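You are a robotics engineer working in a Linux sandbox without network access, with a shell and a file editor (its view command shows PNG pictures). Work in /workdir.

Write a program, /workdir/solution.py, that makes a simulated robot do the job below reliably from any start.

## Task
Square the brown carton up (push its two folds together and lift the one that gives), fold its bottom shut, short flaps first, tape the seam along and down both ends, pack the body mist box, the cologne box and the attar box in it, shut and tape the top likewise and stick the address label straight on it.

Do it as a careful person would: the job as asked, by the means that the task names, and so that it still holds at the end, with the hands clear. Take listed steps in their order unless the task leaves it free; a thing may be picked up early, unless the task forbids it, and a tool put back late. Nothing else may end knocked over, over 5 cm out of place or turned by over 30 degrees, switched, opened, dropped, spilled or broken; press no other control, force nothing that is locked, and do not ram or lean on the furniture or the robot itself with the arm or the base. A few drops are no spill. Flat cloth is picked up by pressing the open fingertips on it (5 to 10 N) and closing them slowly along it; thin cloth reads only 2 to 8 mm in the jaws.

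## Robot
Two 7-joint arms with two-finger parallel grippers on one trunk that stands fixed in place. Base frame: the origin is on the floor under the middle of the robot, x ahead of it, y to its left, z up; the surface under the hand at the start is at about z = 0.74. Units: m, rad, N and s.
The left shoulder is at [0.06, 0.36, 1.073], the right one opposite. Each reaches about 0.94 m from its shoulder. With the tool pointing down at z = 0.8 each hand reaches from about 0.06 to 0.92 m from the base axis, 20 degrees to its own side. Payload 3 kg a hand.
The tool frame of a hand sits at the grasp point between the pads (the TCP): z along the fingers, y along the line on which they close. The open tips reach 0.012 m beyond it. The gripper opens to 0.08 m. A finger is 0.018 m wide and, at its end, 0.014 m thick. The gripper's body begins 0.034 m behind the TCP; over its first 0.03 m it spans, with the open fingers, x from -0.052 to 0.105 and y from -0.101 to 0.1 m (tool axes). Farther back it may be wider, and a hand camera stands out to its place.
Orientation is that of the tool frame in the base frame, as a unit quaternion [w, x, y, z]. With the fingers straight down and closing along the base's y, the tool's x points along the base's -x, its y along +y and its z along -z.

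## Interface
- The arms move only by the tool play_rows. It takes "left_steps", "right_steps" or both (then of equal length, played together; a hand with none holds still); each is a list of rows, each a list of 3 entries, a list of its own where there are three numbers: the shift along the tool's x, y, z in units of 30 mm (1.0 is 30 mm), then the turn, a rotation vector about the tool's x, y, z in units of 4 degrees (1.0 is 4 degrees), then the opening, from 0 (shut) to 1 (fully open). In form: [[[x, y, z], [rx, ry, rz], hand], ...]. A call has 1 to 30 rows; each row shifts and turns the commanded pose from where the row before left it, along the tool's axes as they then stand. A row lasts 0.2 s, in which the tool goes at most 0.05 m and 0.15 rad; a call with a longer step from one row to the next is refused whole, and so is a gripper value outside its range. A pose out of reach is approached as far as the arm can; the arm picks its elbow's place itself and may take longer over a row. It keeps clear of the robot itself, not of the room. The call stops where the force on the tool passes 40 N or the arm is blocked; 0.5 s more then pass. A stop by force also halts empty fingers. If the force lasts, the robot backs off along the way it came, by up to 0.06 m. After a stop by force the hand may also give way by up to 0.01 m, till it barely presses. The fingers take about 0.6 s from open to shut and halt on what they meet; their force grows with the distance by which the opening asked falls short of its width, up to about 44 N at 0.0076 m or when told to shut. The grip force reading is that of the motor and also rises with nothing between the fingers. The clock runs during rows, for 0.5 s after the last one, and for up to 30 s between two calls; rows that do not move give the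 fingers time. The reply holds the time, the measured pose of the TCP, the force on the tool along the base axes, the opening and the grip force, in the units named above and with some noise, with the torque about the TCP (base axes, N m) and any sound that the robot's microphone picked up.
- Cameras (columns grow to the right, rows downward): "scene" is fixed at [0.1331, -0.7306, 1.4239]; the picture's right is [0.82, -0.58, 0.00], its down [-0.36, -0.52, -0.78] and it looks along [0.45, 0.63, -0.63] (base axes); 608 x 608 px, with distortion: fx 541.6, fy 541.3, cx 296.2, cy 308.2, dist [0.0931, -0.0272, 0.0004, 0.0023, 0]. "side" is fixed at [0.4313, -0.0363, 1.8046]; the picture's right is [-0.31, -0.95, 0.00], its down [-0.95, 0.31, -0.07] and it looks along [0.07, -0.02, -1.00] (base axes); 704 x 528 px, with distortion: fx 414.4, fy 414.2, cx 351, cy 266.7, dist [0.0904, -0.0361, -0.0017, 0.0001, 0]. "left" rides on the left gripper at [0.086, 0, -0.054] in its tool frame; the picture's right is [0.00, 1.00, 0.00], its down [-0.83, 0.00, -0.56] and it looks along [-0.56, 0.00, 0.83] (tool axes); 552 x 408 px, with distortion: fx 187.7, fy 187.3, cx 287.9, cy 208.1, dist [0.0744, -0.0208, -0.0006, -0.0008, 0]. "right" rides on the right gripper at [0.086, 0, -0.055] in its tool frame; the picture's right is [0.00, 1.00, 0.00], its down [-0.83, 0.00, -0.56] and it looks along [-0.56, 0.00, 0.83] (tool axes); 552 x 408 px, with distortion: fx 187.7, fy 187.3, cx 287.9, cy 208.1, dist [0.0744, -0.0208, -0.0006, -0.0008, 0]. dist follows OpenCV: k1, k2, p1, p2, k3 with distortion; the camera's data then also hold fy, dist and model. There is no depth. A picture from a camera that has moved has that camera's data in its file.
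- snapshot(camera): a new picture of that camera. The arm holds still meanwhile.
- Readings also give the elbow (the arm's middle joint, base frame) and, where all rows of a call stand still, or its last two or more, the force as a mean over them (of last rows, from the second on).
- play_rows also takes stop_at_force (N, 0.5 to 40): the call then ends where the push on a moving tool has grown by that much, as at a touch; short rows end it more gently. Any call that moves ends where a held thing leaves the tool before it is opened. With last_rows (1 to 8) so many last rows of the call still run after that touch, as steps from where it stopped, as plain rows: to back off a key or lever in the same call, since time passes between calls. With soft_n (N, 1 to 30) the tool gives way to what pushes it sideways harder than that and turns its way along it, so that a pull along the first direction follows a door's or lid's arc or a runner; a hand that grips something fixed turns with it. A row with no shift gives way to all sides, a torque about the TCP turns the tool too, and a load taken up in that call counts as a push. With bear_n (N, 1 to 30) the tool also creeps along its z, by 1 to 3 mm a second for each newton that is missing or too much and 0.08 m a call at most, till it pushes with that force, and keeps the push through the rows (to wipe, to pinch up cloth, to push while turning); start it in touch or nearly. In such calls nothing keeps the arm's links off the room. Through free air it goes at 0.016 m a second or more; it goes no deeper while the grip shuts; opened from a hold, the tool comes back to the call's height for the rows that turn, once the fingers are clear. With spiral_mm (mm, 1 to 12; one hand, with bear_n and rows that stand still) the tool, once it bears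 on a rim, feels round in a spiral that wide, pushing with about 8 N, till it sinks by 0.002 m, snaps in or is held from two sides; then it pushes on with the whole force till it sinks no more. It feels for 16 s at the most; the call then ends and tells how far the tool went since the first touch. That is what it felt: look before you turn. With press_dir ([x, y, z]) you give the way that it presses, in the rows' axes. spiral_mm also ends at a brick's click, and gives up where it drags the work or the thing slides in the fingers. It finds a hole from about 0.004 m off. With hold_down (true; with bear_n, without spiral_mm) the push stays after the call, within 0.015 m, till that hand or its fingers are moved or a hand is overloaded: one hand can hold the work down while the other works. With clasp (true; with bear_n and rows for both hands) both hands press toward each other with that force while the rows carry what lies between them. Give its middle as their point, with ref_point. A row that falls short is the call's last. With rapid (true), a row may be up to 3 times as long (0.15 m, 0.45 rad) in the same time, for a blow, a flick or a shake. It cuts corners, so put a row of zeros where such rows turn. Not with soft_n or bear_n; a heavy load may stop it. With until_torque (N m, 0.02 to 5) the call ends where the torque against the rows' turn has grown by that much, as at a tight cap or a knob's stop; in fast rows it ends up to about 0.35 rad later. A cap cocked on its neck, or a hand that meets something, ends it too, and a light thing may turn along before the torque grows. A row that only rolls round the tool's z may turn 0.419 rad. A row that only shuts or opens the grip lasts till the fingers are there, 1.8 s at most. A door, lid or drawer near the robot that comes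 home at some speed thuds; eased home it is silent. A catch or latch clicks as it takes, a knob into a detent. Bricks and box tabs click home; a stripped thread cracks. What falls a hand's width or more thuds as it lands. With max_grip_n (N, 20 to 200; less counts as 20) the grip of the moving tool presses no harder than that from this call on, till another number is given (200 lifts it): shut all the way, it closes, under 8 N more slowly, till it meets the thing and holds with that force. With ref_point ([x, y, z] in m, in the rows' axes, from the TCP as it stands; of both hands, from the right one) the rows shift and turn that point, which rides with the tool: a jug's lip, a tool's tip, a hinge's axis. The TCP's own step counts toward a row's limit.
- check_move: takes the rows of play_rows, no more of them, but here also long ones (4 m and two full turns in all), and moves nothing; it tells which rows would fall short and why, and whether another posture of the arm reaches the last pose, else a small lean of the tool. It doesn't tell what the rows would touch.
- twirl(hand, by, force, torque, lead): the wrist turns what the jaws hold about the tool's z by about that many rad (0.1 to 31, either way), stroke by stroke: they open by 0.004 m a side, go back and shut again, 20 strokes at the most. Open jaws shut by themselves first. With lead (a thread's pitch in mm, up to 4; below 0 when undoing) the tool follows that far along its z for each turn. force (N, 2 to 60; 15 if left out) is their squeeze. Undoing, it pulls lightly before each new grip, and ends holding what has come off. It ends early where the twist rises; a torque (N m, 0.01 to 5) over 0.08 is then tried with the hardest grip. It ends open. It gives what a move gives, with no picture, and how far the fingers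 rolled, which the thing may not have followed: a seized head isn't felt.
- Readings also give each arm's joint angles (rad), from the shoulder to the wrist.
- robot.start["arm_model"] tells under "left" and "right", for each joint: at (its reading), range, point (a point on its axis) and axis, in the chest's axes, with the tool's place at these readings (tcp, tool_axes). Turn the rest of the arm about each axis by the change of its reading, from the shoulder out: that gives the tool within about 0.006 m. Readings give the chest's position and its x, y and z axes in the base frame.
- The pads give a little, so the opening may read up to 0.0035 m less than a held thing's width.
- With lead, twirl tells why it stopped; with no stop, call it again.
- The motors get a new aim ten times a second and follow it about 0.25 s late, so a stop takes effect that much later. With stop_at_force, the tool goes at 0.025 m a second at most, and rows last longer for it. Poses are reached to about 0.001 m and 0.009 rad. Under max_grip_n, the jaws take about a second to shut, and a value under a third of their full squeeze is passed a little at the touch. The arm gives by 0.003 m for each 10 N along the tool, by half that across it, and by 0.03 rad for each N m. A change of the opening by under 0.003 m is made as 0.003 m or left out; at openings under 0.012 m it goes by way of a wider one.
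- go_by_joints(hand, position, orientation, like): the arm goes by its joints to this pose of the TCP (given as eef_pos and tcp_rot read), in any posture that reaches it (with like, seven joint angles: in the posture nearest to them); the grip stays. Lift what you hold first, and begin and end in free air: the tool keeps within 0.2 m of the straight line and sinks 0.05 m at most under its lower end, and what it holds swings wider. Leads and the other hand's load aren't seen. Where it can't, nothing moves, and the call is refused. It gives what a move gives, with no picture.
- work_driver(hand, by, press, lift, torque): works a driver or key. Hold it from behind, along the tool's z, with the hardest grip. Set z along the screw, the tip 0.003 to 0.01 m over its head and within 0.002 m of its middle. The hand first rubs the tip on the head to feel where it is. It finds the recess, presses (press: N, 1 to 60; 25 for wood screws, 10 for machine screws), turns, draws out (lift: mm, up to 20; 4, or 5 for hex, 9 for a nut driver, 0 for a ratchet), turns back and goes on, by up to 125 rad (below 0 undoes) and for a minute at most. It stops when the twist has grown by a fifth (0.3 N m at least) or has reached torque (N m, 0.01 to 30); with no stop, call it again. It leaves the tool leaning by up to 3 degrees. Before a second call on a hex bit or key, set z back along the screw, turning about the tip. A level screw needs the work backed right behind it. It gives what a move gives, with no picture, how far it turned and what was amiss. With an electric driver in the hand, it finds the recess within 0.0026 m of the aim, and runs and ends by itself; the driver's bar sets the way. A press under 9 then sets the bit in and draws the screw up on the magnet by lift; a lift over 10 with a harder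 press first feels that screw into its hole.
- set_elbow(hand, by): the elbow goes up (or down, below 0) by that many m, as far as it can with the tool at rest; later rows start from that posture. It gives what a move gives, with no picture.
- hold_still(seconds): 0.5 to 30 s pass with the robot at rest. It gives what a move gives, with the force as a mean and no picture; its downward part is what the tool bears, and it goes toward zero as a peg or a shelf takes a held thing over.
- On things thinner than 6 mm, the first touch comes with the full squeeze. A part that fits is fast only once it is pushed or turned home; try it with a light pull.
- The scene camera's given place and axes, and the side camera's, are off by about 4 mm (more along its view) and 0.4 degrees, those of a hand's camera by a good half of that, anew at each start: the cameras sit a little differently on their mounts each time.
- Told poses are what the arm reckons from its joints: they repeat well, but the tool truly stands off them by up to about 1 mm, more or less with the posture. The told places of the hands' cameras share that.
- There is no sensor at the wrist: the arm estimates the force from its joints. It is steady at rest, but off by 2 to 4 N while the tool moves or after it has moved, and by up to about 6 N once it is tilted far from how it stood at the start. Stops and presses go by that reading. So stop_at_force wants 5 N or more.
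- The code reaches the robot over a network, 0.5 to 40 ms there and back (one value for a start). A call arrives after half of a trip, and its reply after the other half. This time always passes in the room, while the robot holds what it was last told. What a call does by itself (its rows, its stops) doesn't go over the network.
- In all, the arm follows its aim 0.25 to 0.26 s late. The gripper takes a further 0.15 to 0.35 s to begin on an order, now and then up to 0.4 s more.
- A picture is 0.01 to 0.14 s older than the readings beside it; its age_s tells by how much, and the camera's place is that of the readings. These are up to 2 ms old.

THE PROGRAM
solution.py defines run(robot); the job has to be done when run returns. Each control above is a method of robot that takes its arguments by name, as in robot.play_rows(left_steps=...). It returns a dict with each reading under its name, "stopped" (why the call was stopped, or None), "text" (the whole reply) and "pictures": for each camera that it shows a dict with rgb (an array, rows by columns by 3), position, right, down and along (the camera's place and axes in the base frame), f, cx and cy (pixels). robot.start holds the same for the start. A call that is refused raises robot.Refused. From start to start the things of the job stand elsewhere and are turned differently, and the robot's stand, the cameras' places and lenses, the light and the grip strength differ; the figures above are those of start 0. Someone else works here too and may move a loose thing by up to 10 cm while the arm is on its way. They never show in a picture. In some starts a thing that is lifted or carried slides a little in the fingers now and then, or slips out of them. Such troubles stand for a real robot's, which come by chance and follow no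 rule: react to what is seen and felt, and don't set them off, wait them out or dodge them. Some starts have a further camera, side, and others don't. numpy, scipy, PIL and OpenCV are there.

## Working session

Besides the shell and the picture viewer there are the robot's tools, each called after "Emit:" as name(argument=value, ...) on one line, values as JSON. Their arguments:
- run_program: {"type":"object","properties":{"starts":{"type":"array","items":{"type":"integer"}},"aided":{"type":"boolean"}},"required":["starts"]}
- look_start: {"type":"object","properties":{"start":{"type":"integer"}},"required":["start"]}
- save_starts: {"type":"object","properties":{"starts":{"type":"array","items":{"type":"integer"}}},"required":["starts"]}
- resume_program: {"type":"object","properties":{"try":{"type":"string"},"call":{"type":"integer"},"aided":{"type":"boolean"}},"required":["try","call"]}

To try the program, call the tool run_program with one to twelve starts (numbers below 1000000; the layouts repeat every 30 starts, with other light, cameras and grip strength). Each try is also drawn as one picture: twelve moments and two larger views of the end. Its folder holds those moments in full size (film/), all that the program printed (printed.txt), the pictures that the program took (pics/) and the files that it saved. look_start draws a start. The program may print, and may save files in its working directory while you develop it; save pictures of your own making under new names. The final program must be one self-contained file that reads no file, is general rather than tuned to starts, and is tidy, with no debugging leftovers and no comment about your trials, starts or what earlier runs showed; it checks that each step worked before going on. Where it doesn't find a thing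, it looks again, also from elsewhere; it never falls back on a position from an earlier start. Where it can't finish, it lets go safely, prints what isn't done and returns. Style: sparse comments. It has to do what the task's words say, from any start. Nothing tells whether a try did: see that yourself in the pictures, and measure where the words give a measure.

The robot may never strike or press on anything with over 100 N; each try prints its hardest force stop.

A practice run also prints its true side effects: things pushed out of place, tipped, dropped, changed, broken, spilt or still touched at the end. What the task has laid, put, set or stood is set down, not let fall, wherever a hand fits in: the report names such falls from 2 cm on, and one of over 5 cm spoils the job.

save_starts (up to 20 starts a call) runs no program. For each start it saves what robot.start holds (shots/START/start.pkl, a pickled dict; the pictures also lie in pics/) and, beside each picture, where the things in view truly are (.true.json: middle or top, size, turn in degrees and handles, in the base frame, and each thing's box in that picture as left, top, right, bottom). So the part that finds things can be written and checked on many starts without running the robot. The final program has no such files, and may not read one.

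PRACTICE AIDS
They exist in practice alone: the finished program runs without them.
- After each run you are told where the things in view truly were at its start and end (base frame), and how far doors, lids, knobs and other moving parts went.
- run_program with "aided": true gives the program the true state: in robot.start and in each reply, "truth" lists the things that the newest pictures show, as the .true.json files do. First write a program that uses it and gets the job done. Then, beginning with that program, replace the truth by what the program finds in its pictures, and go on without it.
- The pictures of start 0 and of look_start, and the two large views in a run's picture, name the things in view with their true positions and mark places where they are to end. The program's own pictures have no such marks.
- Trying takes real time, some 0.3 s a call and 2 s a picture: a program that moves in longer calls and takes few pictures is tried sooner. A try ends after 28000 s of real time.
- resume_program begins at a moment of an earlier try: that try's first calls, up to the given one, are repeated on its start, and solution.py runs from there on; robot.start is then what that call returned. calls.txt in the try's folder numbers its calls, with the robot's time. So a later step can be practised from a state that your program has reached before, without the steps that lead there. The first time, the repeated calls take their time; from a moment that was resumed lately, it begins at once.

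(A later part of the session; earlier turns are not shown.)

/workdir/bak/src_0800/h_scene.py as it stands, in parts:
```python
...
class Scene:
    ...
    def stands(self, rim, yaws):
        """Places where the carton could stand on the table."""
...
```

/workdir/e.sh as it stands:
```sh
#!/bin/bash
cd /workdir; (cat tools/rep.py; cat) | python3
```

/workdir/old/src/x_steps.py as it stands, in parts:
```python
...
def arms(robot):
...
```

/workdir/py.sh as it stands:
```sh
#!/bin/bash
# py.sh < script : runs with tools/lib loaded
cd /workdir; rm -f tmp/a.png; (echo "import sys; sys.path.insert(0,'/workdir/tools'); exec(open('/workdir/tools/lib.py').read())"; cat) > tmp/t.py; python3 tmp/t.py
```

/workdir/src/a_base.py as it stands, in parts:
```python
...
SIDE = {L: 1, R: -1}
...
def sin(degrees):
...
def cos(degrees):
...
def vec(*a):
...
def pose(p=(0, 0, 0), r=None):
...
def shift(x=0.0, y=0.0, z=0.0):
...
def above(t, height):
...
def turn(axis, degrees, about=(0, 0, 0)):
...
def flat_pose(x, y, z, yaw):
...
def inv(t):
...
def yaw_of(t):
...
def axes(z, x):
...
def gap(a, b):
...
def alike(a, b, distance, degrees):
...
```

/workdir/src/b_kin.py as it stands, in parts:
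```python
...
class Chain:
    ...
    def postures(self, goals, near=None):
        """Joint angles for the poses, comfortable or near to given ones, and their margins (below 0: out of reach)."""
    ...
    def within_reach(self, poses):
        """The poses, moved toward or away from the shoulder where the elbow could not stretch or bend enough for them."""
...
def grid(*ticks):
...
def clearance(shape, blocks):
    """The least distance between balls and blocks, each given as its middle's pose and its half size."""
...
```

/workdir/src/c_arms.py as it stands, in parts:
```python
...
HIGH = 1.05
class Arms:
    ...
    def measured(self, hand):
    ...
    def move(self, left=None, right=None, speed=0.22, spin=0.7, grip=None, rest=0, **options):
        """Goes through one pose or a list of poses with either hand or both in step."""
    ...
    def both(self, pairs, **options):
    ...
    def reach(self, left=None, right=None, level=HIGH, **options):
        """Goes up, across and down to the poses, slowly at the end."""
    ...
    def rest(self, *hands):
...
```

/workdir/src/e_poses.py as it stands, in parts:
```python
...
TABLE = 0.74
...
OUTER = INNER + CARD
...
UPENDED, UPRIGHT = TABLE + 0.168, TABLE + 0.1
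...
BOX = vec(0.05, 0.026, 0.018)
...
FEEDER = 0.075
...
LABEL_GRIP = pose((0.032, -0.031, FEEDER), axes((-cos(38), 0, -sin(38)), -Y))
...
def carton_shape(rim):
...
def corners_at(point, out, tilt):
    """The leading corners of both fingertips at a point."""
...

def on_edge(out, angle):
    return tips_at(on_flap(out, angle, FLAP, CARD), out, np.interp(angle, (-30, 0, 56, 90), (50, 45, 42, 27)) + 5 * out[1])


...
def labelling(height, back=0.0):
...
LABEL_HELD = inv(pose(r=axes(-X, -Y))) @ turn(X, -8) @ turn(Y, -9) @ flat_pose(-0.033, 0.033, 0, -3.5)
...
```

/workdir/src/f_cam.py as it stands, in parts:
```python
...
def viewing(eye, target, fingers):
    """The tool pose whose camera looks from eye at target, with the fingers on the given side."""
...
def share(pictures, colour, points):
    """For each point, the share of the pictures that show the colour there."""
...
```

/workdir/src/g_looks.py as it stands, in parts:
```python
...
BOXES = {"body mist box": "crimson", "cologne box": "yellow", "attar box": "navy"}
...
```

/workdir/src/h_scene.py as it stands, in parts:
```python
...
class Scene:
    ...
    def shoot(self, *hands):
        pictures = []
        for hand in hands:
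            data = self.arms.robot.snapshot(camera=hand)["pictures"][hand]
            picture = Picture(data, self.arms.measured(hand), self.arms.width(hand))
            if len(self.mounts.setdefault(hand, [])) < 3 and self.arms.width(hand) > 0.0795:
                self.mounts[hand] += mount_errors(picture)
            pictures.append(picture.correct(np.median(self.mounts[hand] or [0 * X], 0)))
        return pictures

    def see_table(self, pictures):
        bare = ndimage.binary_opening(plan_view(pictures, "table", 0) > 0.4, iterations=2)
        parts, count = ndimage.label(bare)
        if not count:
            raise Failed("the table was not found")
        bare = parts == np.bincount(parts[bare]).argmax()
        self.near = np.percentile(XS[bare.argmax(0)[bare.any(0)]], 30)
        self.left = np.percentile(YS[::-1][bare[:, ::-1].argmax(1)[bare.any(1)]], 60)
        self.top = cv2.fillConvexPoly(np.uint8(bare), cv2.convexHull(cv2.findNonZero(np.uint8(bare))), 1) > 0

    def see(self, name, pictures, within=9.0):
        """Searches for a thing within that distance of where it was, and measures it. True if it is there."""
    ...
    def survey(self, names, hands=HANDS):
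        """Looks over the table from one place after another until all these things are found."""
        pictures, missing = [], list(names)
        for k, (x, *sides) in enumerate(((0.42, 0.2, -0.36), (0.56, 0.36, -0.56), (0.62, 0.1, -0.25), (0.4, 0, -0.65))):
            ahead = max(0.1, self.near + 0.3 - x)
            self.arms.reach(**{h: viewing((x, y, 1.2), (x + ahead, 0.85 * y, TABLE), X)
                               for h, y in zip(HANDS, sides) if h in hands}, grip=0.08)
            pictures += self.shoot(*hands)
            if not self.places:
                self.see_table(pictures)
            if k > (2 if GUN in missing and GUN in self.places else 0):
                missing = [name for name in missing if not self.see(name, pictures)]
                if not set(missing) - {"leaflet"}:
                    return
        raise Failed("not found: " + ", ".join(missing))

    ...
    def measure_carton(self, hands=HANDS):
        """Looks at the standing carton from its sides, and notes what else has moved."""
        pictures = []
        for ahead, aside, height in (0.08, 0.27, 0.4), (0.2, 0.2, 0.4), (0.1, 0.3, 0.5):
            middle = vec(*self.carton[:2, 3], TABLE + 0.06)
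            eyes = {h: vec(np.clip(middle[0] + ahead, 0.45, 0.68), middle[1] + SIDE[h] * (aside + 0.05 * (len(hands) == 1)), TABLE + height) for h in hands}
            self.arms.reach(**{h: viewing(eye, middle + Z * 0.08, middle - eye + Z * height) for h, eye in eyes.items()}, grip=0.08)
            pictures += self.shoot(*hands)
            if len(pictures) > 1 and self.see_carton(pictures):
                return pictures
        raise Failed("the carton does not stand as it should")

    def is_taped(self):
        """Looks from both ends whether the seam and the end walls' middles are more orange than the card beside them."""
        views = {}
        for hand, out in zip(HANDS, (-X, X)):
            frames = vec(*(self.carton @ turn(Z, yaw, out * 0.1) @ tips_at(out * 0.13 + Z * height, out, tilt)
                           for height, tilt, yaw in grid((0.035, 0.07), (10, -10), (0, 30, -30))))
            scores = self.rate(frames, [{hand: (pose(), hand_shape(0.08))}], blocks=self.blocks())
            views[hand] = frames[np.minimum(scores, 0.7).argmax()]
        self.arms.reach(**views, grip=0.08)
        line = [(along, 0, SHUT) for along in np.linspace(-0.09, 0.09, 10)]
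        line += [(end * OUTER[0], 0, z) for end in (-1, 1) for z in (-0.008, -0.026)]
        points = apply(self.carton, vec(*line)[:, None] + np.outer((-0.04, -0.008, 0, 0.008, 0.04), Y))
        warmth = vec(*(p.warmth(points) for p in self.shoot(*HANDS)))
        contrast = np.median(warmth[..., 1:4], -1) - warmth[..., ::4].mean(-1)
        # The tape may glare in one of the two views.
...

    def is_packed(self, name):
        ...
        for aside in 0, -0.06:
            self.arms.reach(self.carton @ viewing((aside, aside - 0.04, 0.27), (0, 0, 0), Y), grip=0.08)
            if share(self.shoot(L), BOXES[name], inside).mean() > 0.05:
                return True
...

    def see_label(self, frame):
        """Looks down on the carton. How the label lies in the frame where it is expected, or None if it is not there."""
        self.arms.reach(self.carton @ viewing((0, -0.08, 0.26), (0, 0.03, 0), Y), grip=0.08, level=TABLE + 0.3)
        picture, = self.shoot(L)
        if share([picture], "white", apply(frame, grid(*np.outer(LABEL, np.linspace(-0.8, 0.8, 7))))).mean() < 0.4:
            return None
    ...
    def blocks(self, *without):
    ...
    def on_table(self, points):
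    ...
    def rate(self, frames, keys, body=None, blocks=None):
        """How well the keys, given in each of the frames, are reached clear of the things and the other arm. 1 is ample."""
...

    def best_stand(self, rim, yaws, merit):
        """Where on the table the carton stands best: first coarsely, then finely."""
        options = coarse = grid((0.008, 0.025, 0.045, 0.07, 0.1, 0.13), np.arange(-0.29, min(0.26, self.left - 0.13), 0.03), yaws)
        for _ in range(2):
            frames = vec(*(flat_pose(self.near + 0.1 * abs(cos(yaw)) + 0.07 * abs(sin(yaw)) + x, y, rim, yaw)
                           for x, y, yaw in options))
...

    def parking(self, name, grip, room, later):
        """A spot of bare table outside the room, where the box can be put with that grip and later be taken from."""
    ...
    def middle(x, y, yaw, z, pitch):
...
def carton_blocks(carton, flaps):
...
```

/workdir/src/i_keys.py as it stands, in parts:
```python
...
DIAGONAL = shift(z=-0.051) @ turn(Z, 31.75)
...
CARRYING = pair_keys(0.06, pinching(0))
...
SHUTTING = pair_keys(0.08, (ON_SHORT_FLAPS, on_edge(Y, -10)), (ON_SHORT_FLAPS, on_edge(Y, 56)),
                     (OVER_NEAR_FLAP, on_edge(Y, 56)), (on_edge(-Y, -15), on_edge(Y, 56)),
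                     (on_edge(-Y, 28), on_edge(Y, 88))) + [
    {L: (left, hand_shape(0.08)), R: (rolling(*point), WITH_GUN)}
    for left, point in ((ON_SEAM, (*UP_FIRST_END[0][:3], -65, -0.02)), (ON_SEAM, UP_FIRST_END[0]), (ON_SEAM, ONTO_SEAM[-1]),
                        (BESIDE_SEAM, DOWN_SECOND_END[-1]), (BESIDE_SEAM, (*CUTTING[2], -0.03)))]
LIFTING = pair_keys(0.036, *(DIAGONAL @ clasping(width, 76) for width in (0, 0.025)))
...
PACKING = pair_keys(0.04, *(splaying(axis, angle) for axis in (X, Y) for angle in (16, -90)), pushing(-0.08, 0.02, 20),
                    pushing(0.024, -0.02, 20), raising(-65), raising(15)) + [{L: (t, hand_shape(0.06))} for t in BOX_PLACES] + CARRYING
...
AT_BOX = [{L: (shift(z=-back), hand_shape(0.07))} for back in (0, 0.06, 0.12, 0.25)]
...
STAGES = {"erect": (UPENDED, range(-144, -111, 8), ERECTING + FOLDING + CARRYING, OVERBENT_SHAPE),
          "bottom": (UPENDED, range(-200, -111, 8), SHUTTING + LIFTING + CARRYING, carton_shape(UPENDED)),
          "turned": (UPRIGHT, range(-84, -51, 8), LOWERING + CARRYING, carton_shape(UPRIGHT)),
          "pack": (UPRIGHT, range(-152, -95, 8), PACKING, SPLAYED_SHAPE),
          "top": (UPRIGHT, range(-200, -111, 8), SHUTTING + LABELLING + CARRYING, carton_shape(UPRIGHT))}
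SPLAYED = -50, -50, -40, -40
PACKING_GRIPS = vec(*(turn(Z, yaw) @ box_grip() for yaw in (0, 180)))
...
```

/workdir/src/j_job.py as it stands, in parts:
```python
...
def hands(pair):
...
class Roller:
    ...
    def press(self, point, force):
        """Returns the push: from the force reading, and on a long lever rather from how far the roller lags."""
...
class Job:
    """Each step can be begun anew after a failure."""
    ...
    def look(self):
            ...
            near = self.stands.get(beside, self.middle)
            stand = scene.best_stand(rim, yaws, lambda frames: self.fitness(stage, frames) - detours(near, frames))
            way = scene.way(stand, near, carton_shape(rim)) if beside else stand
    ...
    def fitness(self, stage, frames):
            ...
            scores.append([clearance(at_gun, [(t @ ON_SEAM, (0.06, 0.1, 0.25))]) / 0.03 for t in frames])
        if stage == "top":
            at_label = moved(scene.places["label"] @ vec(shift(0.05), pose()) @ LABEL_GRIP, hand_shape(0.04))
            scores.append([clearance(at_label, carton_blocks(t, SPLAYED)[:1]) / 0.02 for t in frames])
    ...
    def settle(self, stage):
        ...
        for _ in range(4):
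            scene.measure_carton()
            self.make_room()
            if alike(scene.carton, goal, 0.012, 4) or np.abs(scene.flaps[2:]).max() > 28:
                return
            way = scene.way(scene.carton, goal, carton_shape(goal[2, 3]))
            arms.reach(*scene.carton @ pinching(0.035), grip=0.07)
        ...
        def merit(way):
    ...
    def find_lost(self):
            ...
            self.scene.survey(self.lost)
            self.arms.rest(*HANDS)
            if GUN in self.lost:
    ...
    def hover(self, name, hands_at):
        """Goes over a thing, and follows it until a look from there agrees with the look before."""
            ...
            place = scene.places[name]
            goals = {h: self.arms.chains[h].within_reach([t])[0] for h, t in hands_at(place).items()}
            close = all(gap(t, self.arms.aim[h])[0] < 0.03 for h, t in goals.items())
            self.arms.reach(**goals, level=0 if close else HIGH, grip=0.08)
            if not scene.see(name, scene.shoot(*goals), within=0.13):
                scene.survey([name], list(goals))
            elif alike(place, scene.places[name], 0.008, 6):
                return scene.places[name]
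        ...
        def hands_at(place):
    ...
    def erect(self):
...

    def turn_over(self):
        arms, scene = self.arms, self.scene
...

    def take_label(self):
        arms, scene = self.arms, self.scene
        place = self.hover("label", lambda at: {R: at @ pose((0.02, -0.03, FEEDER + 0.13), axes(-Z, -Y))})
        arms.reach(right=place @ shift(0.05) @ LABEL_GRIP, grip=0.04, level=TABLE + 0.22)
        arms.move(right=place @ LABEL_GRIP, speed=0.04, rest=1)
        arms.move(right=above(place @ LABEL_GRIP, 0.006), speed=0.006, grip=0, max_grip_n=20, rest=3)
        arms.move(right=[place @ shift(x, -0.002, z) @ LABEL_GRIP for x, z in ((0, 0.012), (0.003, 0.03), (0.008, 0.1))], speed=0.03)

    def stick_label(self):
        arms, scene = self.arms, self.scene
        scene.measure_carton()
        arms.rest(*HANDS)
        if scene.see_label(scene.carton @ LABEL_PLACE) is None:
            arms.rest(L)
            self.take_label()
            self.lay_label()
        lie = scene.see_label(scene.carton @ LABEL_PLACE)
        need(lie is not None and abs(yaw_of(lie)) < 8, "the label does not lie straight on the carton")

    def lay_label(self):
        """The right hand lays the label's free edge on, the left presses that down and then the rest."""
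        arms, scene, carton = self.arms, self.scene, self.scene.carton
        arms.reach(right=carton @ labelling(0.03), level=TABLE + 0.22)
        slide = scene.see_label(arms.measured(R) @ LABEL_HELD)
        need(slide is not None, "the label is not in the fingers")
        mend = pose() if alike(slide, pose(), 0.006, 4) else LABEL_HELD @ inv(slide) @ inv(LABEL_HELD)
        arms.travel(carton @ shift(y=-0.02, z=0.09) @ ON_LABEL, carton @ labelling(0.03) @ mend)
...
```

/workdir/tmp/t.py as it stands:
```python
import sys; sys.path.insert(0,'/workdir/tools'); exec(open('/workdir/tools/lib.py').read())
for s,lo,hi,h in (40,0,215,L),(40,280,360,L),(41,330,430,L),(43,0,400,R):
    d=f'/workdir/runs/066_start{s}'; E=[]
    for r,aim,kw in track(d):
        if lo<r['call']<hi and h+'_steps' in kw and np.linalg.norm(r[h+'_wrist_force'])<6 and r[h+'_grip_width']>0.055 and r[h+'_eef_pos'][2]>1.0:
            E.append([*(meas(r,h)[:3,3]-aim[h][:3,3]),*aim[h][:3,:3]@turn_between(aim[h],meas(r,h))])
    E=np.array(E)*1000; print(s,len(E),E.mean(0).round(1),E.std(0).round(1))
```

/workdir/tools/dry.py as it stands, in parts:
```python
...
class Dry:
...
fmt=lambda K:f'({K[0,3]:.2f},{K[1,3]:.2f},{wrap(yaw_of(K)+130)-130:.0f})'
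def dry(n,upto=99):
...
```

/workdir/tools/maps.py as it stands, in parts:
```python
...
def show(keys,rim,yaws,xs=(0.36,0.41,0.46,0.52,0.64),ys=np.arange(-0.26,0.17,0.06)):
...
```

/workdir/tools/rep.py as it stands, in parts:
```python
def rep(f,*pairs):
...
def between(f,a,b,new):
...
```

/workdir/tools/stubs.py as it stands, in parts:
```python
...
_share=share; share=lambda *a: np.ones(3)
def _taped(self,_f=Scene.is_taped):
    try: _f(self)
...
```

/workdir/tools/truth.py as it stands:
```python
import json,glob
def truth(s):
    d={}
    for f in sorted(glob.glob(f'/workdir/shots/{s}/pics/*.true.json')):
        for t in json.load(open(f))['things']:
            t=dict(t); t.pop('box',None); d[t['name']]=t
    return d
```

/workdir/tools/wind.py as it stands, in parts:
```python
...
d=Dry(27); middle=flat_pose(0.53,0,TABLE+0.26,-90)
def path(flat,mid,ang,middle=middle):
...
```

Emit:
resume_program(try="runs/064_start89", call=275, aided=true)

```text
start 89: the program ran to its end; ended at 754 s after 146 calls; force stops 0; side effects: body mist box was let fall 2 cm into its place; cologne box was let fall 2 cm into its place; picture: runs/068_start89/film.png
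truly, at the start (base frame, m): brown carton middle [0.495, -0.19, 0.742], turned -90.0 degrees; body mist box middle [0.433, -0.021, 0.758], turned 74.0 degrees; brown carton inside top [0.45, -0.19, 0.813], turned -90.0 degrees; cologne box middle [0.574, -0.021, 0.758], turned 149.0 degrees; attar box middle [0.436, 0.154, 0.758], turned 40.0 degrees; address label middle [0.688, -0.06, 0.815], turned -90.0 degrees; brown carton back wall middle [0.495, -0.33, 0.751], turned to 178.0 degrees (shut 90.0, open 0.0); brown carton back top flap middle [0.581, -0.33, 0.751], turned to 0.0 degrees (shut 90.0, open 0.0); brown carton right wall middle [0.495, -0.36, 0.744], turned to 2.0 degrees (shut 90.0, open 0.0); brown carton right top flap middle [0.577, -0.36, 0.744], turned to -0.0 degrees (shut 90.0, open 0.0); brown carton back bottom flap middle [0.409, -0.33, 0.751], turned to 0.0 degrees (shut 90.0, open 0.0); brown carton right bottom flap middle [0.412, -0.36, 0.744], turned to -0.0 degrees (shut 90.0, open 0.0); label feeder middle [0.731, -0.06, 0.777], turned -90.0 degrees; brown carton front top flap middle [0.581, -0.19, 0.742], turned to 0.0 degrees (shut 90.0, open 0.0); red tape gun middle [0.554, -0.606, 0.769], turned 10.0 degrees; brown carton left wall middle [0.495, -0.16, 0.748], turned to 2.0 degrees (shut 90.0, open 0.0)
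truly, at the end (base frame, m): brown carton middle [0.563, -0.003, 0.792], turned -149.0 degrees; body mist box middle [0.476, 0.035, 0.765], turned -152.0 degrees; brown carton inside top [0.526, 0.059, 0.748], turned -149.0 degrees; cologne box middle [0.57, 0.092, 0.765], turned -145.0 degrees; attar box middle [0.52, 0.068, 0.762], turned -149.0 degrees; address label middle [0.688, -0.06, 0.815], turned -90.0 degrees; brown carton back top flap middle [0.489, 0.12, 0.879], turned to 0.7 degrees (shut 90.0, open 0.0); brown carton left top flap middle [0.583, 0.093, 0.847], turned to 77.8 degrees (shut 90.0, open 0.0); brown carton back wall middle [0.489, 0.12, 0.792], turned to 90.1 degrees (shut 90.0, open 0.0); brown carton right top flap middle [0.468, 0.024, 0.847], turned to 77.7 degrees (shut 90.0, open 0.0); brown carton left wall middle [0.613, 0.111, 0.792], turned to 89.9 degrees (shut 90.0, open 0.0); brown carton front top flap middle [0.562, -0.002, 0.879], turned to 1.1 degrees (shut 90.0, open 0.0); brown carton back bottom flap middle [0.507, 0.09, 0.742], turned to 90.2 degrees (shut 90.0, open 0.0); brown carton left bottom flap middle [0.582, 0.093, 0.746], turned to 89.8 degrees (shut 90.0, open 0.0); red tape gun middle [0.562, -0.605, 0.769], turned 10.0 degrees; brown carton right wall middle [0.438, 0.006, 0.792], turned to 89.9 degrees (shut 90.0, open 0.0)
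truly, parts that move: brown carton back wall turns from 90 (shut) to 0 (open) degrees: 178 at the start, 89.3 to 178 on the way, 90.1 at the end; brown carton back top flap turns from 90 (shut) to 0 (open) degrees: 0 at the start, -40.7 to 15.3 on the way, 0.7 at the end; brown carton right wall turns from 90 (shut) to 0 (open) degrees: 2 at the start, 2 to 90.7 on the way, 89.9 at the end; brown carton right top flap turns from 90 (shut) to 0 (open) degrees: -0 at the start, -51.5 to 140.6 on the way, 77.7 at the end; brown carton back bottom flap turns from 90 (shut) to 0 (open) degrees: 0 at the start, 0 to 90.2 on the way, 90.2 at the end; brown carton right bottom flap turns from 90 (shut) to 0 (open) degrees: -0 at the start, -0 to 89.9 on the way, 89.9 at the end; brown carton front top flap turns from 90 (shut) to 0 (open) degrees: 0 at the start, -39.4 to 15.3 on the way, 1.1 at the end; brown carton left wall turns from 90 (shut) to 0 (open) degrees: 2 at the start, 2 to 90.7 on the way, 89.9 at the end
```

```bash
cd /workdir && grep -E "^[!@=]|draw_out.*\|" runs/068*/log.txt | grep -v -E "still_there.*True" | sed -E 's/( [01]\.[0-9][0-9])+ / /' | cut -c1-150 | head -50
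```

```text
== 6 packing the body mist box call 257 real 0
@is_packed 2 body mist box False
@carton 4 s0.26 (0.526,0.058,-150) err -1,-0,0.0 skew 0 [-51, -52, -40, -38]
@see body mist box s0.56 (0.686,0.150,-49) err -2,0,-84.9
#281 draw_out.park t=553.2 L[0.6895,0.1534,0.8071] F[2,-3,3] w0.0149 | body m=[688,150,766]y33t90
#282 draw_out.park t=554.3 L[0.6895,0.1534,0.8071] F[2,-3,3] w0.0149 | body m=[688,150,766]y30t90
#283 draw_out.park t=555.4 L[0.6899,0.1535,0.807] F[2,-2,6] w0.0149 | body m=[688,150,766]y-144t90
#284 draw_out.park t=558.5 L[0.7617,0.226,0.8021] F[3,-1,-2] w0.0149 | body m=[719,180,758]y-138t180
@carton 10 s0.27 (0.526,0.059,-150) err -1,0,0.1 skew -0 [-51, -52, -42, -25]
@see body mist box s0.51 (0.717,0.180,-48) err -2,0,-0.3
#307 draw_out.park t=596.8 L[0.7718,0.2738,0.7909] F[2,-1,9] w0.0153 | cologn=[833,169,758]y-149t0 body m=[757,258,758]y-164t180
@carton 16 s0.27 (0.526,0.059,-150) err -1,0,0.2 skew -0 [-51, -51, -41, -24]
@see body mist box s0.49 (0.755,0.257,-74) err -1,-1,0.0
@see body mist box s0.68 (0.756,0.259,-74) err 0,1,-0.4
@is_packed 23 body mist box True
== 7 packing the cologne box call 337 real 114
@see cologne box s0.66 (0.833,0.169,-59) err -0,0,0.1
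@see cologne box s0.67 (0.833,0.169,-59) err -0,0,-0.3
@is_packed 27 cologne box True
== 8 packing the attar box call 359 real 146
@see attar box s0.75 (0.429,0.312,-91) err -1,2,-0.6
@is_packed 30 attar box True
== 9 folding the short top flaps call 381 real 176
@carton 33 s0.24 (0.525,0.058,-150) err -1,-0,-0.1 skew -0 [-51, -51, -42, -39]
@carton 35 s0.30 (0.525,0.059,-149) err -1,1,1.2 skew -2 [81, 77, -41, -38]
@carton 37 s0.39 (0.525,0.059,-149) err -1,0,0.3 skew -0 [82, 77, 1, 0]
== done real 225
```

```bash
cd /workdir && cp -r src bak/src_068; cat > tmp/m.py <<'E'
import sys; sys.path.insert(0,'/workdir/tools'); __name__='x'; exec(open('/workdir/tools/maps.py').read())
LAY=pickle.load(open('/workdir/tmp/layouts.pkl','rb')); l=LAY[26]
E
(cat tmp/m.py; cat <<'E'
print(l['near'],l['left'],{k:(v[:2,3].round(2).tolist(),round(yaw_of(v))) for k,v in l['places'].items()})
ys=np.arange(-0.26,0.33,0.04)
for st,yaws in ('bottom',range(-224,-150,8)),('top',range(-224,-180,8)),('pack',range(-168,-80,8)):
    print(st); rim,_,keys,_=STAGES[st]; show(keys,rim,yaws,xs=(0.6,0.62,0.64,0.66),ys=ys)
E
) > tmp/t.py; python3 tmp/t.py
```

```text
0.5250000000000004 0.43500000000000116 {'tape gun': ([0.81, -0.55], -12), 'label': ([0.86, -0.08], -80), 'feeder': ([0.86, -0.08], -80), 'leaflet': ([1.15, -0.33], -83), 'flat carton': ([0.64, -0.28], -101), 'body mist box': ([0.61, 0.05], 34), 'cologne box': ([0.77, 0.07], 6), 'attar box': ([0.67, 0.17], -80)}
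bottom
  yaw x=0.6     x=0.62    x=0.64    x=0.66      y [-0.26  0.3 ]
 -224 ...............  ...............  ...............  ...............
 -216 ...............  ...............  ...............  ...............
 -208 ...............  ...............  ...............  ...............
 -200 ...............  ...............  ...............  ...............
 -192 ...............  ...............  ...............  ...............
 -184 ...............  ...............  ...............  ...............
 -176 ...............  ...............  ...............  ...............
 -168 ...............  ...............  ...............  ...............
 -160 ...............  ...............  ...............  ...............
 -152 ...............  ...............  ...............  ...............
top
  yaw x=0.6     x=0.62    x=0.64    x=0.66      y [-0.26  0.3 ]
 -224 ...............  ...............  ...............  ...............
 -216 ...............  ...............  ...............  ...............
 -208 .....1.........  ......0........  ...............  ...............
 -200 ....188531.....  .....397431....  ......3863.....  .......3.......
 -192 ....899#84.....  .....9851......  .....0.........  ...............
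 -184 ...5652........  ...............  ...............  ...............
pack
  yaw x=0.6     x=0.62    x=0.64    x=0.66      y [-0.26  0.3 ]
 -168 ...............  ...............  ...............  ...............
 -160 ............11.  ...............  ...............  ...............
 -152 ...........362.  ...............  ...............  ...............
 -144 .........3798..  ...........0...  ...............  ...............
 -136 .......24692...  .........32....  ...............  ...............
 -128 ........13.....  ........1......  ...............  ...............
 -120 ...............  ...............  ...............  ...............
 -112 ...............  ...............  ...............  ...............
 -104 ...............  ...............  ...............  ...............
  -96 ...............  ...............  ...............  ...............
  -88 ...............  ...............  ...............  ...............
```

```bash
cd /workdir && (cat tmp/m.py; cat <<'E'
ys=np.arange(-0.26,0.33,0.04); xs=(0.6,0.62,0.64,0.66)
print('shutting'); show(SHUTTING+CARRYING,UPENDED,range(-208,-180,8),xs,ys)
print('lifting'); show(LIFTING,UPENDED,range(-200,-130,12),xs,ys)
why(LIFTING,flat_pose(0.62,0.02,UPENDED,-196))
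for K in (0.62,0.1,-136),(0.64,0.1,-136),(0.64,-0.02,-120),(0.62,0.18,-144): print(K,end=''); why(PACKING,flat_pose(*K[:2],UPRIGHT,K[2]))
P=l['places']['label']
for x in 0,0.05:
  for z in 0,0.1,0.22-FEEDER: print(sc.arms.chains[R].postures(above(P@shift(x)@LABEL_GRIP,z)))
E
) > tmp/t.py; python3 tmp/t.py
```

```text
shutting
  yaw x=0.6     x=0.62    x=0.64    x=0.66      y [-0.26  0.3 ]
 -208 .....0.........  ...............  ...............  ...............
 -200 .....77420.....  ......86420....  .......8640....  ........3......
 -192 ....4####71....  .....6#84......  ......3........  ...............
 -184 ...17852.......  ....1..........  ...............  ...............
lifting
  yaw x=0.6     x=0.62    x=0.64    x=0.66      y [-0.26  0.3 ]
 -200 ...............  ...............  ...............  ...............
 -188 ...............  ...............  ...............  ...............
 -176 ...............  ...............  ...............  ...............
 -164 ...............  ...............  ...............  ...............
 -152 .49########96..  ..169#####962..  ....0356541....  ...............
 -140 ###############  ###############  ##############8  3############70
 [0] l.q2=1.39(-1.76) r.q7=-3.41(0.23) [1] l.q2=1.39(-1.99) r.q7=-3.40(0.25)
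(0.62, 0.1, -136) [4] l.q2=1.06(0.09) [7] apart(3, 5)=18
(0.64, 0.1, -136) [4] l.q4=0.48(-0.36) [6] r.q2=1.13(0.03) [7] apart(3, 5)=18
(0.64, -0.02, -120) [2] l.q6=0.04(0.19) [3] apart(3, 5)=-9 [4] l.q2=1.02(0.14) [6] r.q4=0.48(-0.35) [7] apart(3, 5)=-9
(0.62, 0.18, -144) [4] l.q2=1.11(0.00) [6] r.q2=1.04(0.23)
(array([[ 0.0427,  1.4891,  0.3147,  0.4533,  0.6055,  1.3493, -0.2732]]), array([-0.4334]))
(array([[ 0.0324,  1.2867,  0.2683,  0.579 ,  0.6598,  1.3975, -0.2151]]), array([-0.2268]))
(array([[ 0.0277,  1.2232,  0.2692,  0.5877,  0.6607,  1.4336, -0.1737]]), array([-0.2174]))
(array([[-0.0278,  1.4855,  0.3311,  0.4549,  0.5737,  1.3985, -0.3055]]), array([-0.4789]))
(array([[-0.0214,  1.3508,  0.2772,  0.4577,  0.6309,  1.492 , -0.2197]]), array([-0.3833]))
(array([[-0.0252,  1.2923,  0.2786,  0.4583,  0.6334,  1.531 , -0.1768]]), array([-0.3817]))
```

```bash
cd /workdir && ./e.sh <<'E'
rep('h_scene.py','''    def see_table(self''','''    def look_from(self, level=HIGH, **views):
        views = {hand: self.arms.chains[hand].within_reach([t])[0] for hand, t in views.items()}
        close = all(np.less(gap(t, self.arms.aim[hand]), (0.03, 0.5)).all() for hand, t in views.items())
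        self.arms.reach(**views, level=0 if close else level, grip=0.08)
        return self.shoot(*views)

    def see_table(self''',
'''            self.arms.reach(**{h: viewing((x, y, 1.2), (x + ahead, 0.85 * y, TABLE), X)
                               for h, y in zip(HANDS, sides) if h in hands}, grip=0.08)
            pictures += self.shoot(*hands)
''','''            pictures += self.look_from(**{h: viewing((x, y, 1.2), (x + ahead, 0.85 * y, TABLE), X)
                                          for h, y in zip(HANDS, sides) if h in hands})
''',
'''            eyes = {h: vec(np.clip(middle[0] + ahead, 0.45, 0.68), middle[1] + SIDE[h] * (aside + 0.05 * (len(hands) == 1)), TABLE + height) for h in hands}
            self.arms.reach(**{h: viewing(eye, middle + Z * 0.08, middle - eye + Z * height) for h, eye in eyes.items()}, grip=0.08)
            pictures += self.shoot(*hands)
''','''            x, aside = np.clip(middle[0] + ahead, 0.45, 0.68), aside + 0.05 * (len(hands) == 1)
            eyes = {h: vec(x, middle[1] + SIDE[h] * aside, TABLE + height) for h in hands}
            pictures += self.look_from(**{h: viewing(eye, middle + Z * 0.08, middle - eye + Z * height) for h, eye in eyes.items()})
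''',
'''        views = {}
        for hand, out in zip(HANDS, (-X, X)):''','''        pictures = []
        for hand, other, out in (L, R, -X), (R, L, X):''',
'''            views[hand] = frames[np.minimum(scores, 0.7).argmax()]
        self.arms.reach(**views, grip=0.08)
''','''            self.arms.rest(hand, other)
            pictures += self.look_from(**{hand: frames[np.minimum(scores, 0.7).argmax()]})
''','for p in self.shoot(*HANDS)))','for p in pictures))',
'''            self.arms.reach(self.carton @ viewing((aside, aside - 0.04, 0.27), (0, 0, 0), Y), grip=0.08)
            if share(self.shoot(L), BOXES''','''            pictures = self.look_from(left=self.carton @ viewing((aside, aside - 0.04, 0.27), (0, 0, 0), Y))
            if share(pictures, BOXES''',
'''        self.arms.reach(self.carton @ viewing((0, -0.08, 0.26), (0, 0.03, 0), Y), grip=0.08, level=TABLE + 0.3)
        picture, = self.shoot(L)
''','''        picture, = self.look_from(TABLE + 0.3, left=self.carton @ viewing((0, -0.08, 0.26), (0, 0.03, 0), Y))
''',
'def best_stand(self, rim, yaws, merit):','def best_stand(self, edge, rim, yaws, merit):',
'"""Where on the table the carton stands best: first coarsely, then finely."""','"""Where behind that edge the carton stands best: first coarsely, then finely."""',
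'flat_pose(self.near + 0.1 * abs','flat_pose(edge + 0.1 * abs',
'''        for hand, other, out in (L, R, -X), (R, L, X):''','''        for hand, out in zip(HANDS, (-X, X)):''','self.arms.rest(hand, other)','self.arms.rest(*HANDS)')
rep('i_keys.py','SHUTTING + LIFTING + CARRYING','SHUTTING + CARRYING')
rep('e_poses.py','''def on_edge(''','''def hugging(gap_width):
    return vec(*(corners_at(out * (OUTER[1] + gap_width) - Z * 0.02, out, 25) for out in (-Y, Y)))


def on_edge(''')
rep('j_job.py','''            stand = scene.best_stand(rim, yaws,''','''            overhang = np.clip(scene.near - 0.46, 0, 0.06) * (stage == "pack")
            stand = scene.best_stand(scene.near - overhang, rim, yaws,''',
'''        if stage == "top":
''','''        if stage == "bottom":
            scores.append(np.maximum(scene.rate(frames, LIFTING), 0.2 * scores[0]))
        if stage == "top":
''',
'''            goals = {h: self.arms.chains[h].within_reach([t])[0] for h, t in hands_at(place).items()}
            close = all(gap(t, self.arms.aim[h])[0] < 0.03 for h, t in goals.items())
            self.arms.reach(**goals, level=0 if close else HIGH, grip=0.08)
            if not scene.see(name, scene.shoot(*goals), within=0.13):
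                scene.survey([name], list(goals))
''','''            views = hands_at(place)
            if not scene.see(name, scene.look_from(**views), within=0.13):
                scene.survey([name], list(views))
''',
'''        scene.measure_carton()
        start = scene.carton @ DIAGONAL
''','''        scene.measure_carton()
        if scene.rate(scene.carton, LIFTING)[0] < -0.5:
            self.swivel(self.stands["erect"])
        start = scene.carton @ DIAGONAL
''',
'''    def turn_over(self):''','''    def swivel(self, goal):
        """Moves the upended carton, which has no flaps to be taken by, between the fingertips of both hands."""
        arms, scene, start = self.arms, self.scene, self.scene.carton
        arms.reach(*start @ hugging(0.025), grip=0.08)
        arms.press(hands(start @ hugging(0.006)), {L: start[:3, 1], R: -start[:3, 1]}, 9, 0.0003, first=0.006)
        hold = inv(start) @ vec(arms.aim[L], arms.aim[R])
        way = [above(t, 0.008) for t in scene.way(start, goal, carton_shape(UPENDED))]
        arms.both([t @ hold for t in (*way, goal)] + [goal @ hugging(0.025)], speed=0.04, spin=0.4)
        scene.carton = goal
        scene.measure_carton()

    def turn_over(self):''')
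between('j_job.py','    def take_label(self):','    def stick_label(','''    def take_label(self):
        """Pinches the label's corner from the side, or aslant where the arm is too short for that. Returns how it is held."""
        arms = self.arms
        place = self.hover("label", lambda at: {R: at @ pose((0.02, -0.03, FEEDER + 0.13), axes(-Z, -Y))})
        slants = {yaw: place @ turn(Z, yaw, LABEL_GRIP[:3, 3]) for yaw in range(0, -41, -8)}
        yaw = max(slants, key=lambda yaw: min(0.05, *arms.chains[R].postures(slants[yaw] @ shift(0.05) @ LABEL_GRIP)[1]))
        place = slants[yaw]
        arms.reach(right=place @ shift(0.05) @ LABEL_GRIP, grip=0.04, level=TABLE + 0.22)
        arms.move(right=place @ LABEL_GRIP, speed=0.04, rest=1)
        arms.move(right=above(place @ LABEL_GRIP, 0.006), speed=0.006, grip=0, max_grip_n=20, rest=3)
        arms.move(right=[place @ shift(x, -0.002, z) @ LABEL_GRIP for x, z in ((0, 0.012), (0.003, 0.03), (0.008, 0.1))], speed=0.03)
        return turn(Y, -yaw) @ LABEL_HELD

''')
rep('j_job.py','''            self.take_label()
            self.lay_label()
''','''            self.lay_label(self.take_label())
''','def lay_label(self):','def lay_label(self, held):','scene.see_label(arms.measured(R) @ LABEL_HELD)','scene.see_label(arms.measured(R) @ held)',
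'mend = pose() if alike(slide, pose(), 0.006, 4) else LABEL_HELD @ inv(slide) @ inv(LABEL_HELD)','mend = LABEL_HELD @ inv(held if alike(slide, pose(), 0.006, 4) else held @ slide)',
'arms.reach(right=carton @ labelling(0.03), level','arms.reach(right=carton @ labelling(0.03) @ LABEL_HELD @ inv(held), level')
E
./py.sh <<'E'
print(LABEL_GRIP[:3,1])
E
cat > tools/stubs2.py <<'E'
E
rm tools/stubs2.py; sed -i 's/^def _taped(self,_f=Scene.is_taped):/def _taped(self,_f=Scene.is_taped):/' tools/stubs.py;  OMP_NUM_THREADS=1 python3 tools/dry.py 26 28 | cut -c1-200
```

```text
[-0.6157  0.      0.788 ]
== 26 near 0.53 t=1608 calls=838 pics=188 jumps=27 cpu=48 b(0.65,0.05,-200)0.7 e(0.66,0.05,-144)1.0 p(0.59,0.13,-139)1.0 t(0.65,0.09,-200)-0.1 t(0.61,0.13,-84)1.0
  1.erect:439 l.body-attar=-10
  4.turn_over:600 l.neck-body=6
  5.draw_out:248<park l.body-K=-18 l.rear-K=-4
  5.draw_out:249<park l.body-K=-18 l.finger-attar=5
  5.draw_out:250<park l.body-K=-8 l.cam-body=-4 l.rear-K=-4
  7.grasp:312<take l.neck-K=2
  7.grasp:313<take l.neck-K=2
  8.draw_out:248<park l.body-K=-18 l.rear-K=-0
  8.draw_out:249<park l.neck-K=-20 l.body-K=-18 l.finger-attar=5
  8.draw_out:250<park l.body-K=-5 l.rear-K=-3 l.finger-attar=5
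  8.take:326<take_box l.body-K=-16
  8.grasp:311<take l.body-K=-16
  8.grasp:312<take l.body-K=-18
  8.grasp:313<take l.body-K=-18
  8.take:330<take_box l.body-K=-16
  8.carry:355<pack l.body-K=-17
== 28 near 0.38 t=839 calls=418 pics=63 jumps=23 cpu=23 b(0.51,-0.10,-157)0.8 e(0.51,-0.10,-144)1.0 p(0.55,0.06,-149)1.0 t(0.51,0.10,-179)1.0 t(0.56,0.06,-84)1.0
```

```bash
cd /workdir && cat > tools/parkmap.py <<'E'
import sys; __name__='x'; exec(open('/workdir/tools/dry.py').read())
n=int(sys.argv[1]); LAYOUT=LAY[n]; d=Dry(n); job=Job(d); d.job=job; d.step=0; job.look(); sc=job.scene
print({k:fmt(v) for k,v in job.stands.items()})
later=carton_blocks(job.stands['pack'],SPLAYED); xs=np.arange(0.56,1.0,0.03); ys=np.arange(0.41,0,-0.03)
print('y from .41 down; cols: table, pack grip, '+', '.join(job.rooms))
for x in xs[::-1]:
    rows=['']*(2+len(job.rooms))
    for y in ys:
        F=vec(*(flat_pose(x,y,TABLE,a) for a in range(0,360,45)))
        v=[float(sc.on_table(vec((x,y)))[0]),sc.rate(F@PACKING_GRIPS[0],AT_BOX,blocks=sc.blocks('flat carton',*BOXES)+later).max()]+[max(clearance(r,[(t@shift(z=BOX[2]),BOX)]) for t in F[:4])/0.05 for r in job.rooms.values()]
        rows=[r+('.' if a<=0 else '#' if a>=1 else str(int(a*10))) for r,a in zip(rows,v)]
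    print(f'{x:.2f}',*rows)
d.step=1; job.erect(); print({k:fmt(sc.places[k]) for k in BOXES})
E
python3 tools/parkmap.py 26
```

```text
{'bottom': '(0.65,0.05,-200)', 'erect': '(0.66,0.05,-144)', 'pack': '(0.59,0.13,-139)', 'top': '(0.65,0.09,-200)', 'turned': '(0.61,0.13,-84)'}
y from .41 down; cols: table, pack grip, bottom, erect, pack, turned
0.98 ..############ .............. ############## ############## ############## ##############
0.95 ..############ .............. ############## ############## ############## ##############
0.92 ..############ .............. ############## ############## ############## ##############
0.89 ..############ .............. ############## ##########999# ############## ##############
0.86 ..############ 777762........ ############## #########95356 ############## 7788889#######
0.83 ..############ #####42....... ##########6666 66799###951..2 ############## 44444458######
0.80 ..############ ######41...... #########62001 4456666661.... ############## 1113333559####
0.77 ..############ ######7....... ########72.... 444000111..... ######99546### ....2333445599
0.74 ..############ #####5........ ########50.... 440........... #####9840.26## .....12...0233
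0.71 ..############ ####3........1 #######93...0. 44............ ####9740...26# ..............
0.68 ..############ ###1.......... #######71...42 552.........1. ####73......27 0.............
0.65 ..############ ##0........... #######50..161 76522.......2. ###83...10...3 21............
0.62 ..############ ##0........... ######93...23. ##885330....0. ###82...132... 43320...121...
0.59 .............. ###........... ######93....0. #####943...... ###84...2331.. 64331....11...
0.56 .............. ####.......... ######93...... ######93...... ####83...221.. #6431.........
{'body mist box': '(0.82,0.31,-270)', 'cologne box': '(0.61,0.34,-45)', 'attar box': '(0.67,0.17,-80)'}
```

```bash
cd /workdir && ./e.sh <<'E'
rep('j_job.py','''            overhang = np.clip(scene.near - 0.46, 0, 0.06) * (stage == "pack")
            stand = scene.best_stand(scene.near - overhang, rim, yaws,''','''            stand = scene.best_stand(rim, yaws,''')
between('h_scene.py','    def best_stand(','    def parking(','''    def best_stand(self, rim, yaws, merit):
        """Where the carton stands best: first coarsely, then finely.

        On a table that begins far off it keeps to the right, to leave the boxes room, and its shut bottom may jut out.
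        """
        far = np.clip(self.near - 0.46, 0, 0.05)
        edge = self.near - far * (rim == UPRIGHT)
        options = coarse = grid((0.008, 0.025, 0.045, 0.07, 0.1, 0.13), np.arange(-0.29, min(0.26, self.left - 0.13), 0.03), yaws)
        for _ in range(2):
            frames = vec(*(flat_pose(edge + 0.1 * abs(cos(yaw)) + 0.07 * abs(sin(yaw)) + x, y, rim, yaw) for x, y, yaw in options))
            best = np.argsort(60 * far * np.maximum(-0.08, options[:, 1]) - merit(frames))[:5]
            options = np.vstack(options[best, None] + grid((-0.01, 0, 0.01), (-0.011, 0, 0.011), (-3, 0, 3)))
            options = np.clip(options, coarse.min(0), coarse.max(0))
        return frames[best[0]]

''')
E
python3 tools/parkmap.py 26 &
OMP_NUM_THREADS=1 python3 tools/dry.py 26 | cut -c1-200; wait
```

```text
{'bottom': '(0.65,-0.03,-192)', 'erect': '(0.65,-0.08,-128)', 'pack': '(0.60,0.14,-139)', 'top': '(0.60,-0.08,-200)', 'turned': '(0.60,-0.08,-84)'}
y from .41 down; cols: table, pack grip, bottom, erect, pack, turned
0.98 ..############ .............. ############## ############## ############## ##############
0.95 ..############ .............. ############## ############## ############## ##############
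0.92 ..############ .............. ############## ############## ############## ##############
0.89 ..############ .............. ############## ############## ############## ##############
0.86 ..############ 777750........ ############## #############7 ############## #####9999#####
0.83 ..############ ####442....... ############88 ############73 ############## ####7555566666
0.80 ..############ #####54....... ###########842 ###########83. ########88#### ###74322223334
0.77 ..############ ######........ ###########50. ##########840. #####986226### ###6321...1333
0.74 ..############ ####9......... ##########93.. ##9999999740.. ####9851..26## ###6320.....03
0.71 ..############ ###7.........1 ##########82.. #9766543331... ###9851....27# ###640........
0.68 ..############ ##5........... ##########71.. 9754442....... ###940......37 ###640........
0.65 ..############ ##............ ##########60.. 9644440....... ###50..022...3 ###50.........
0.62 ..############ ##............ ##########4... 9644440....... ###50..0342... ###50.........
0.59 .............. ###........... ##########4... #7544440...... ###83...2340.. ###83.........
0.56 .............. ####.......... ##########4... ##777755551... ####73...330.. ####73........
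{'body mist box': '(0.82,0.34,-45)', 'cologne box': '(0.70,0.34,-135)', 'attar box': '(0.76,0.28,45)'}
== 26 near 0.53 t=1531 calls=926 pics=99 jumps=34 cpu=60 b(0.65,-0.03,-192)0.1 e(0.65,-0.08,-128)1.0 p(0.60,0.14,-139)1.0 t(0.60,-0.08,-200)0.6 t(0.60,-0.08,-84)1.0
```

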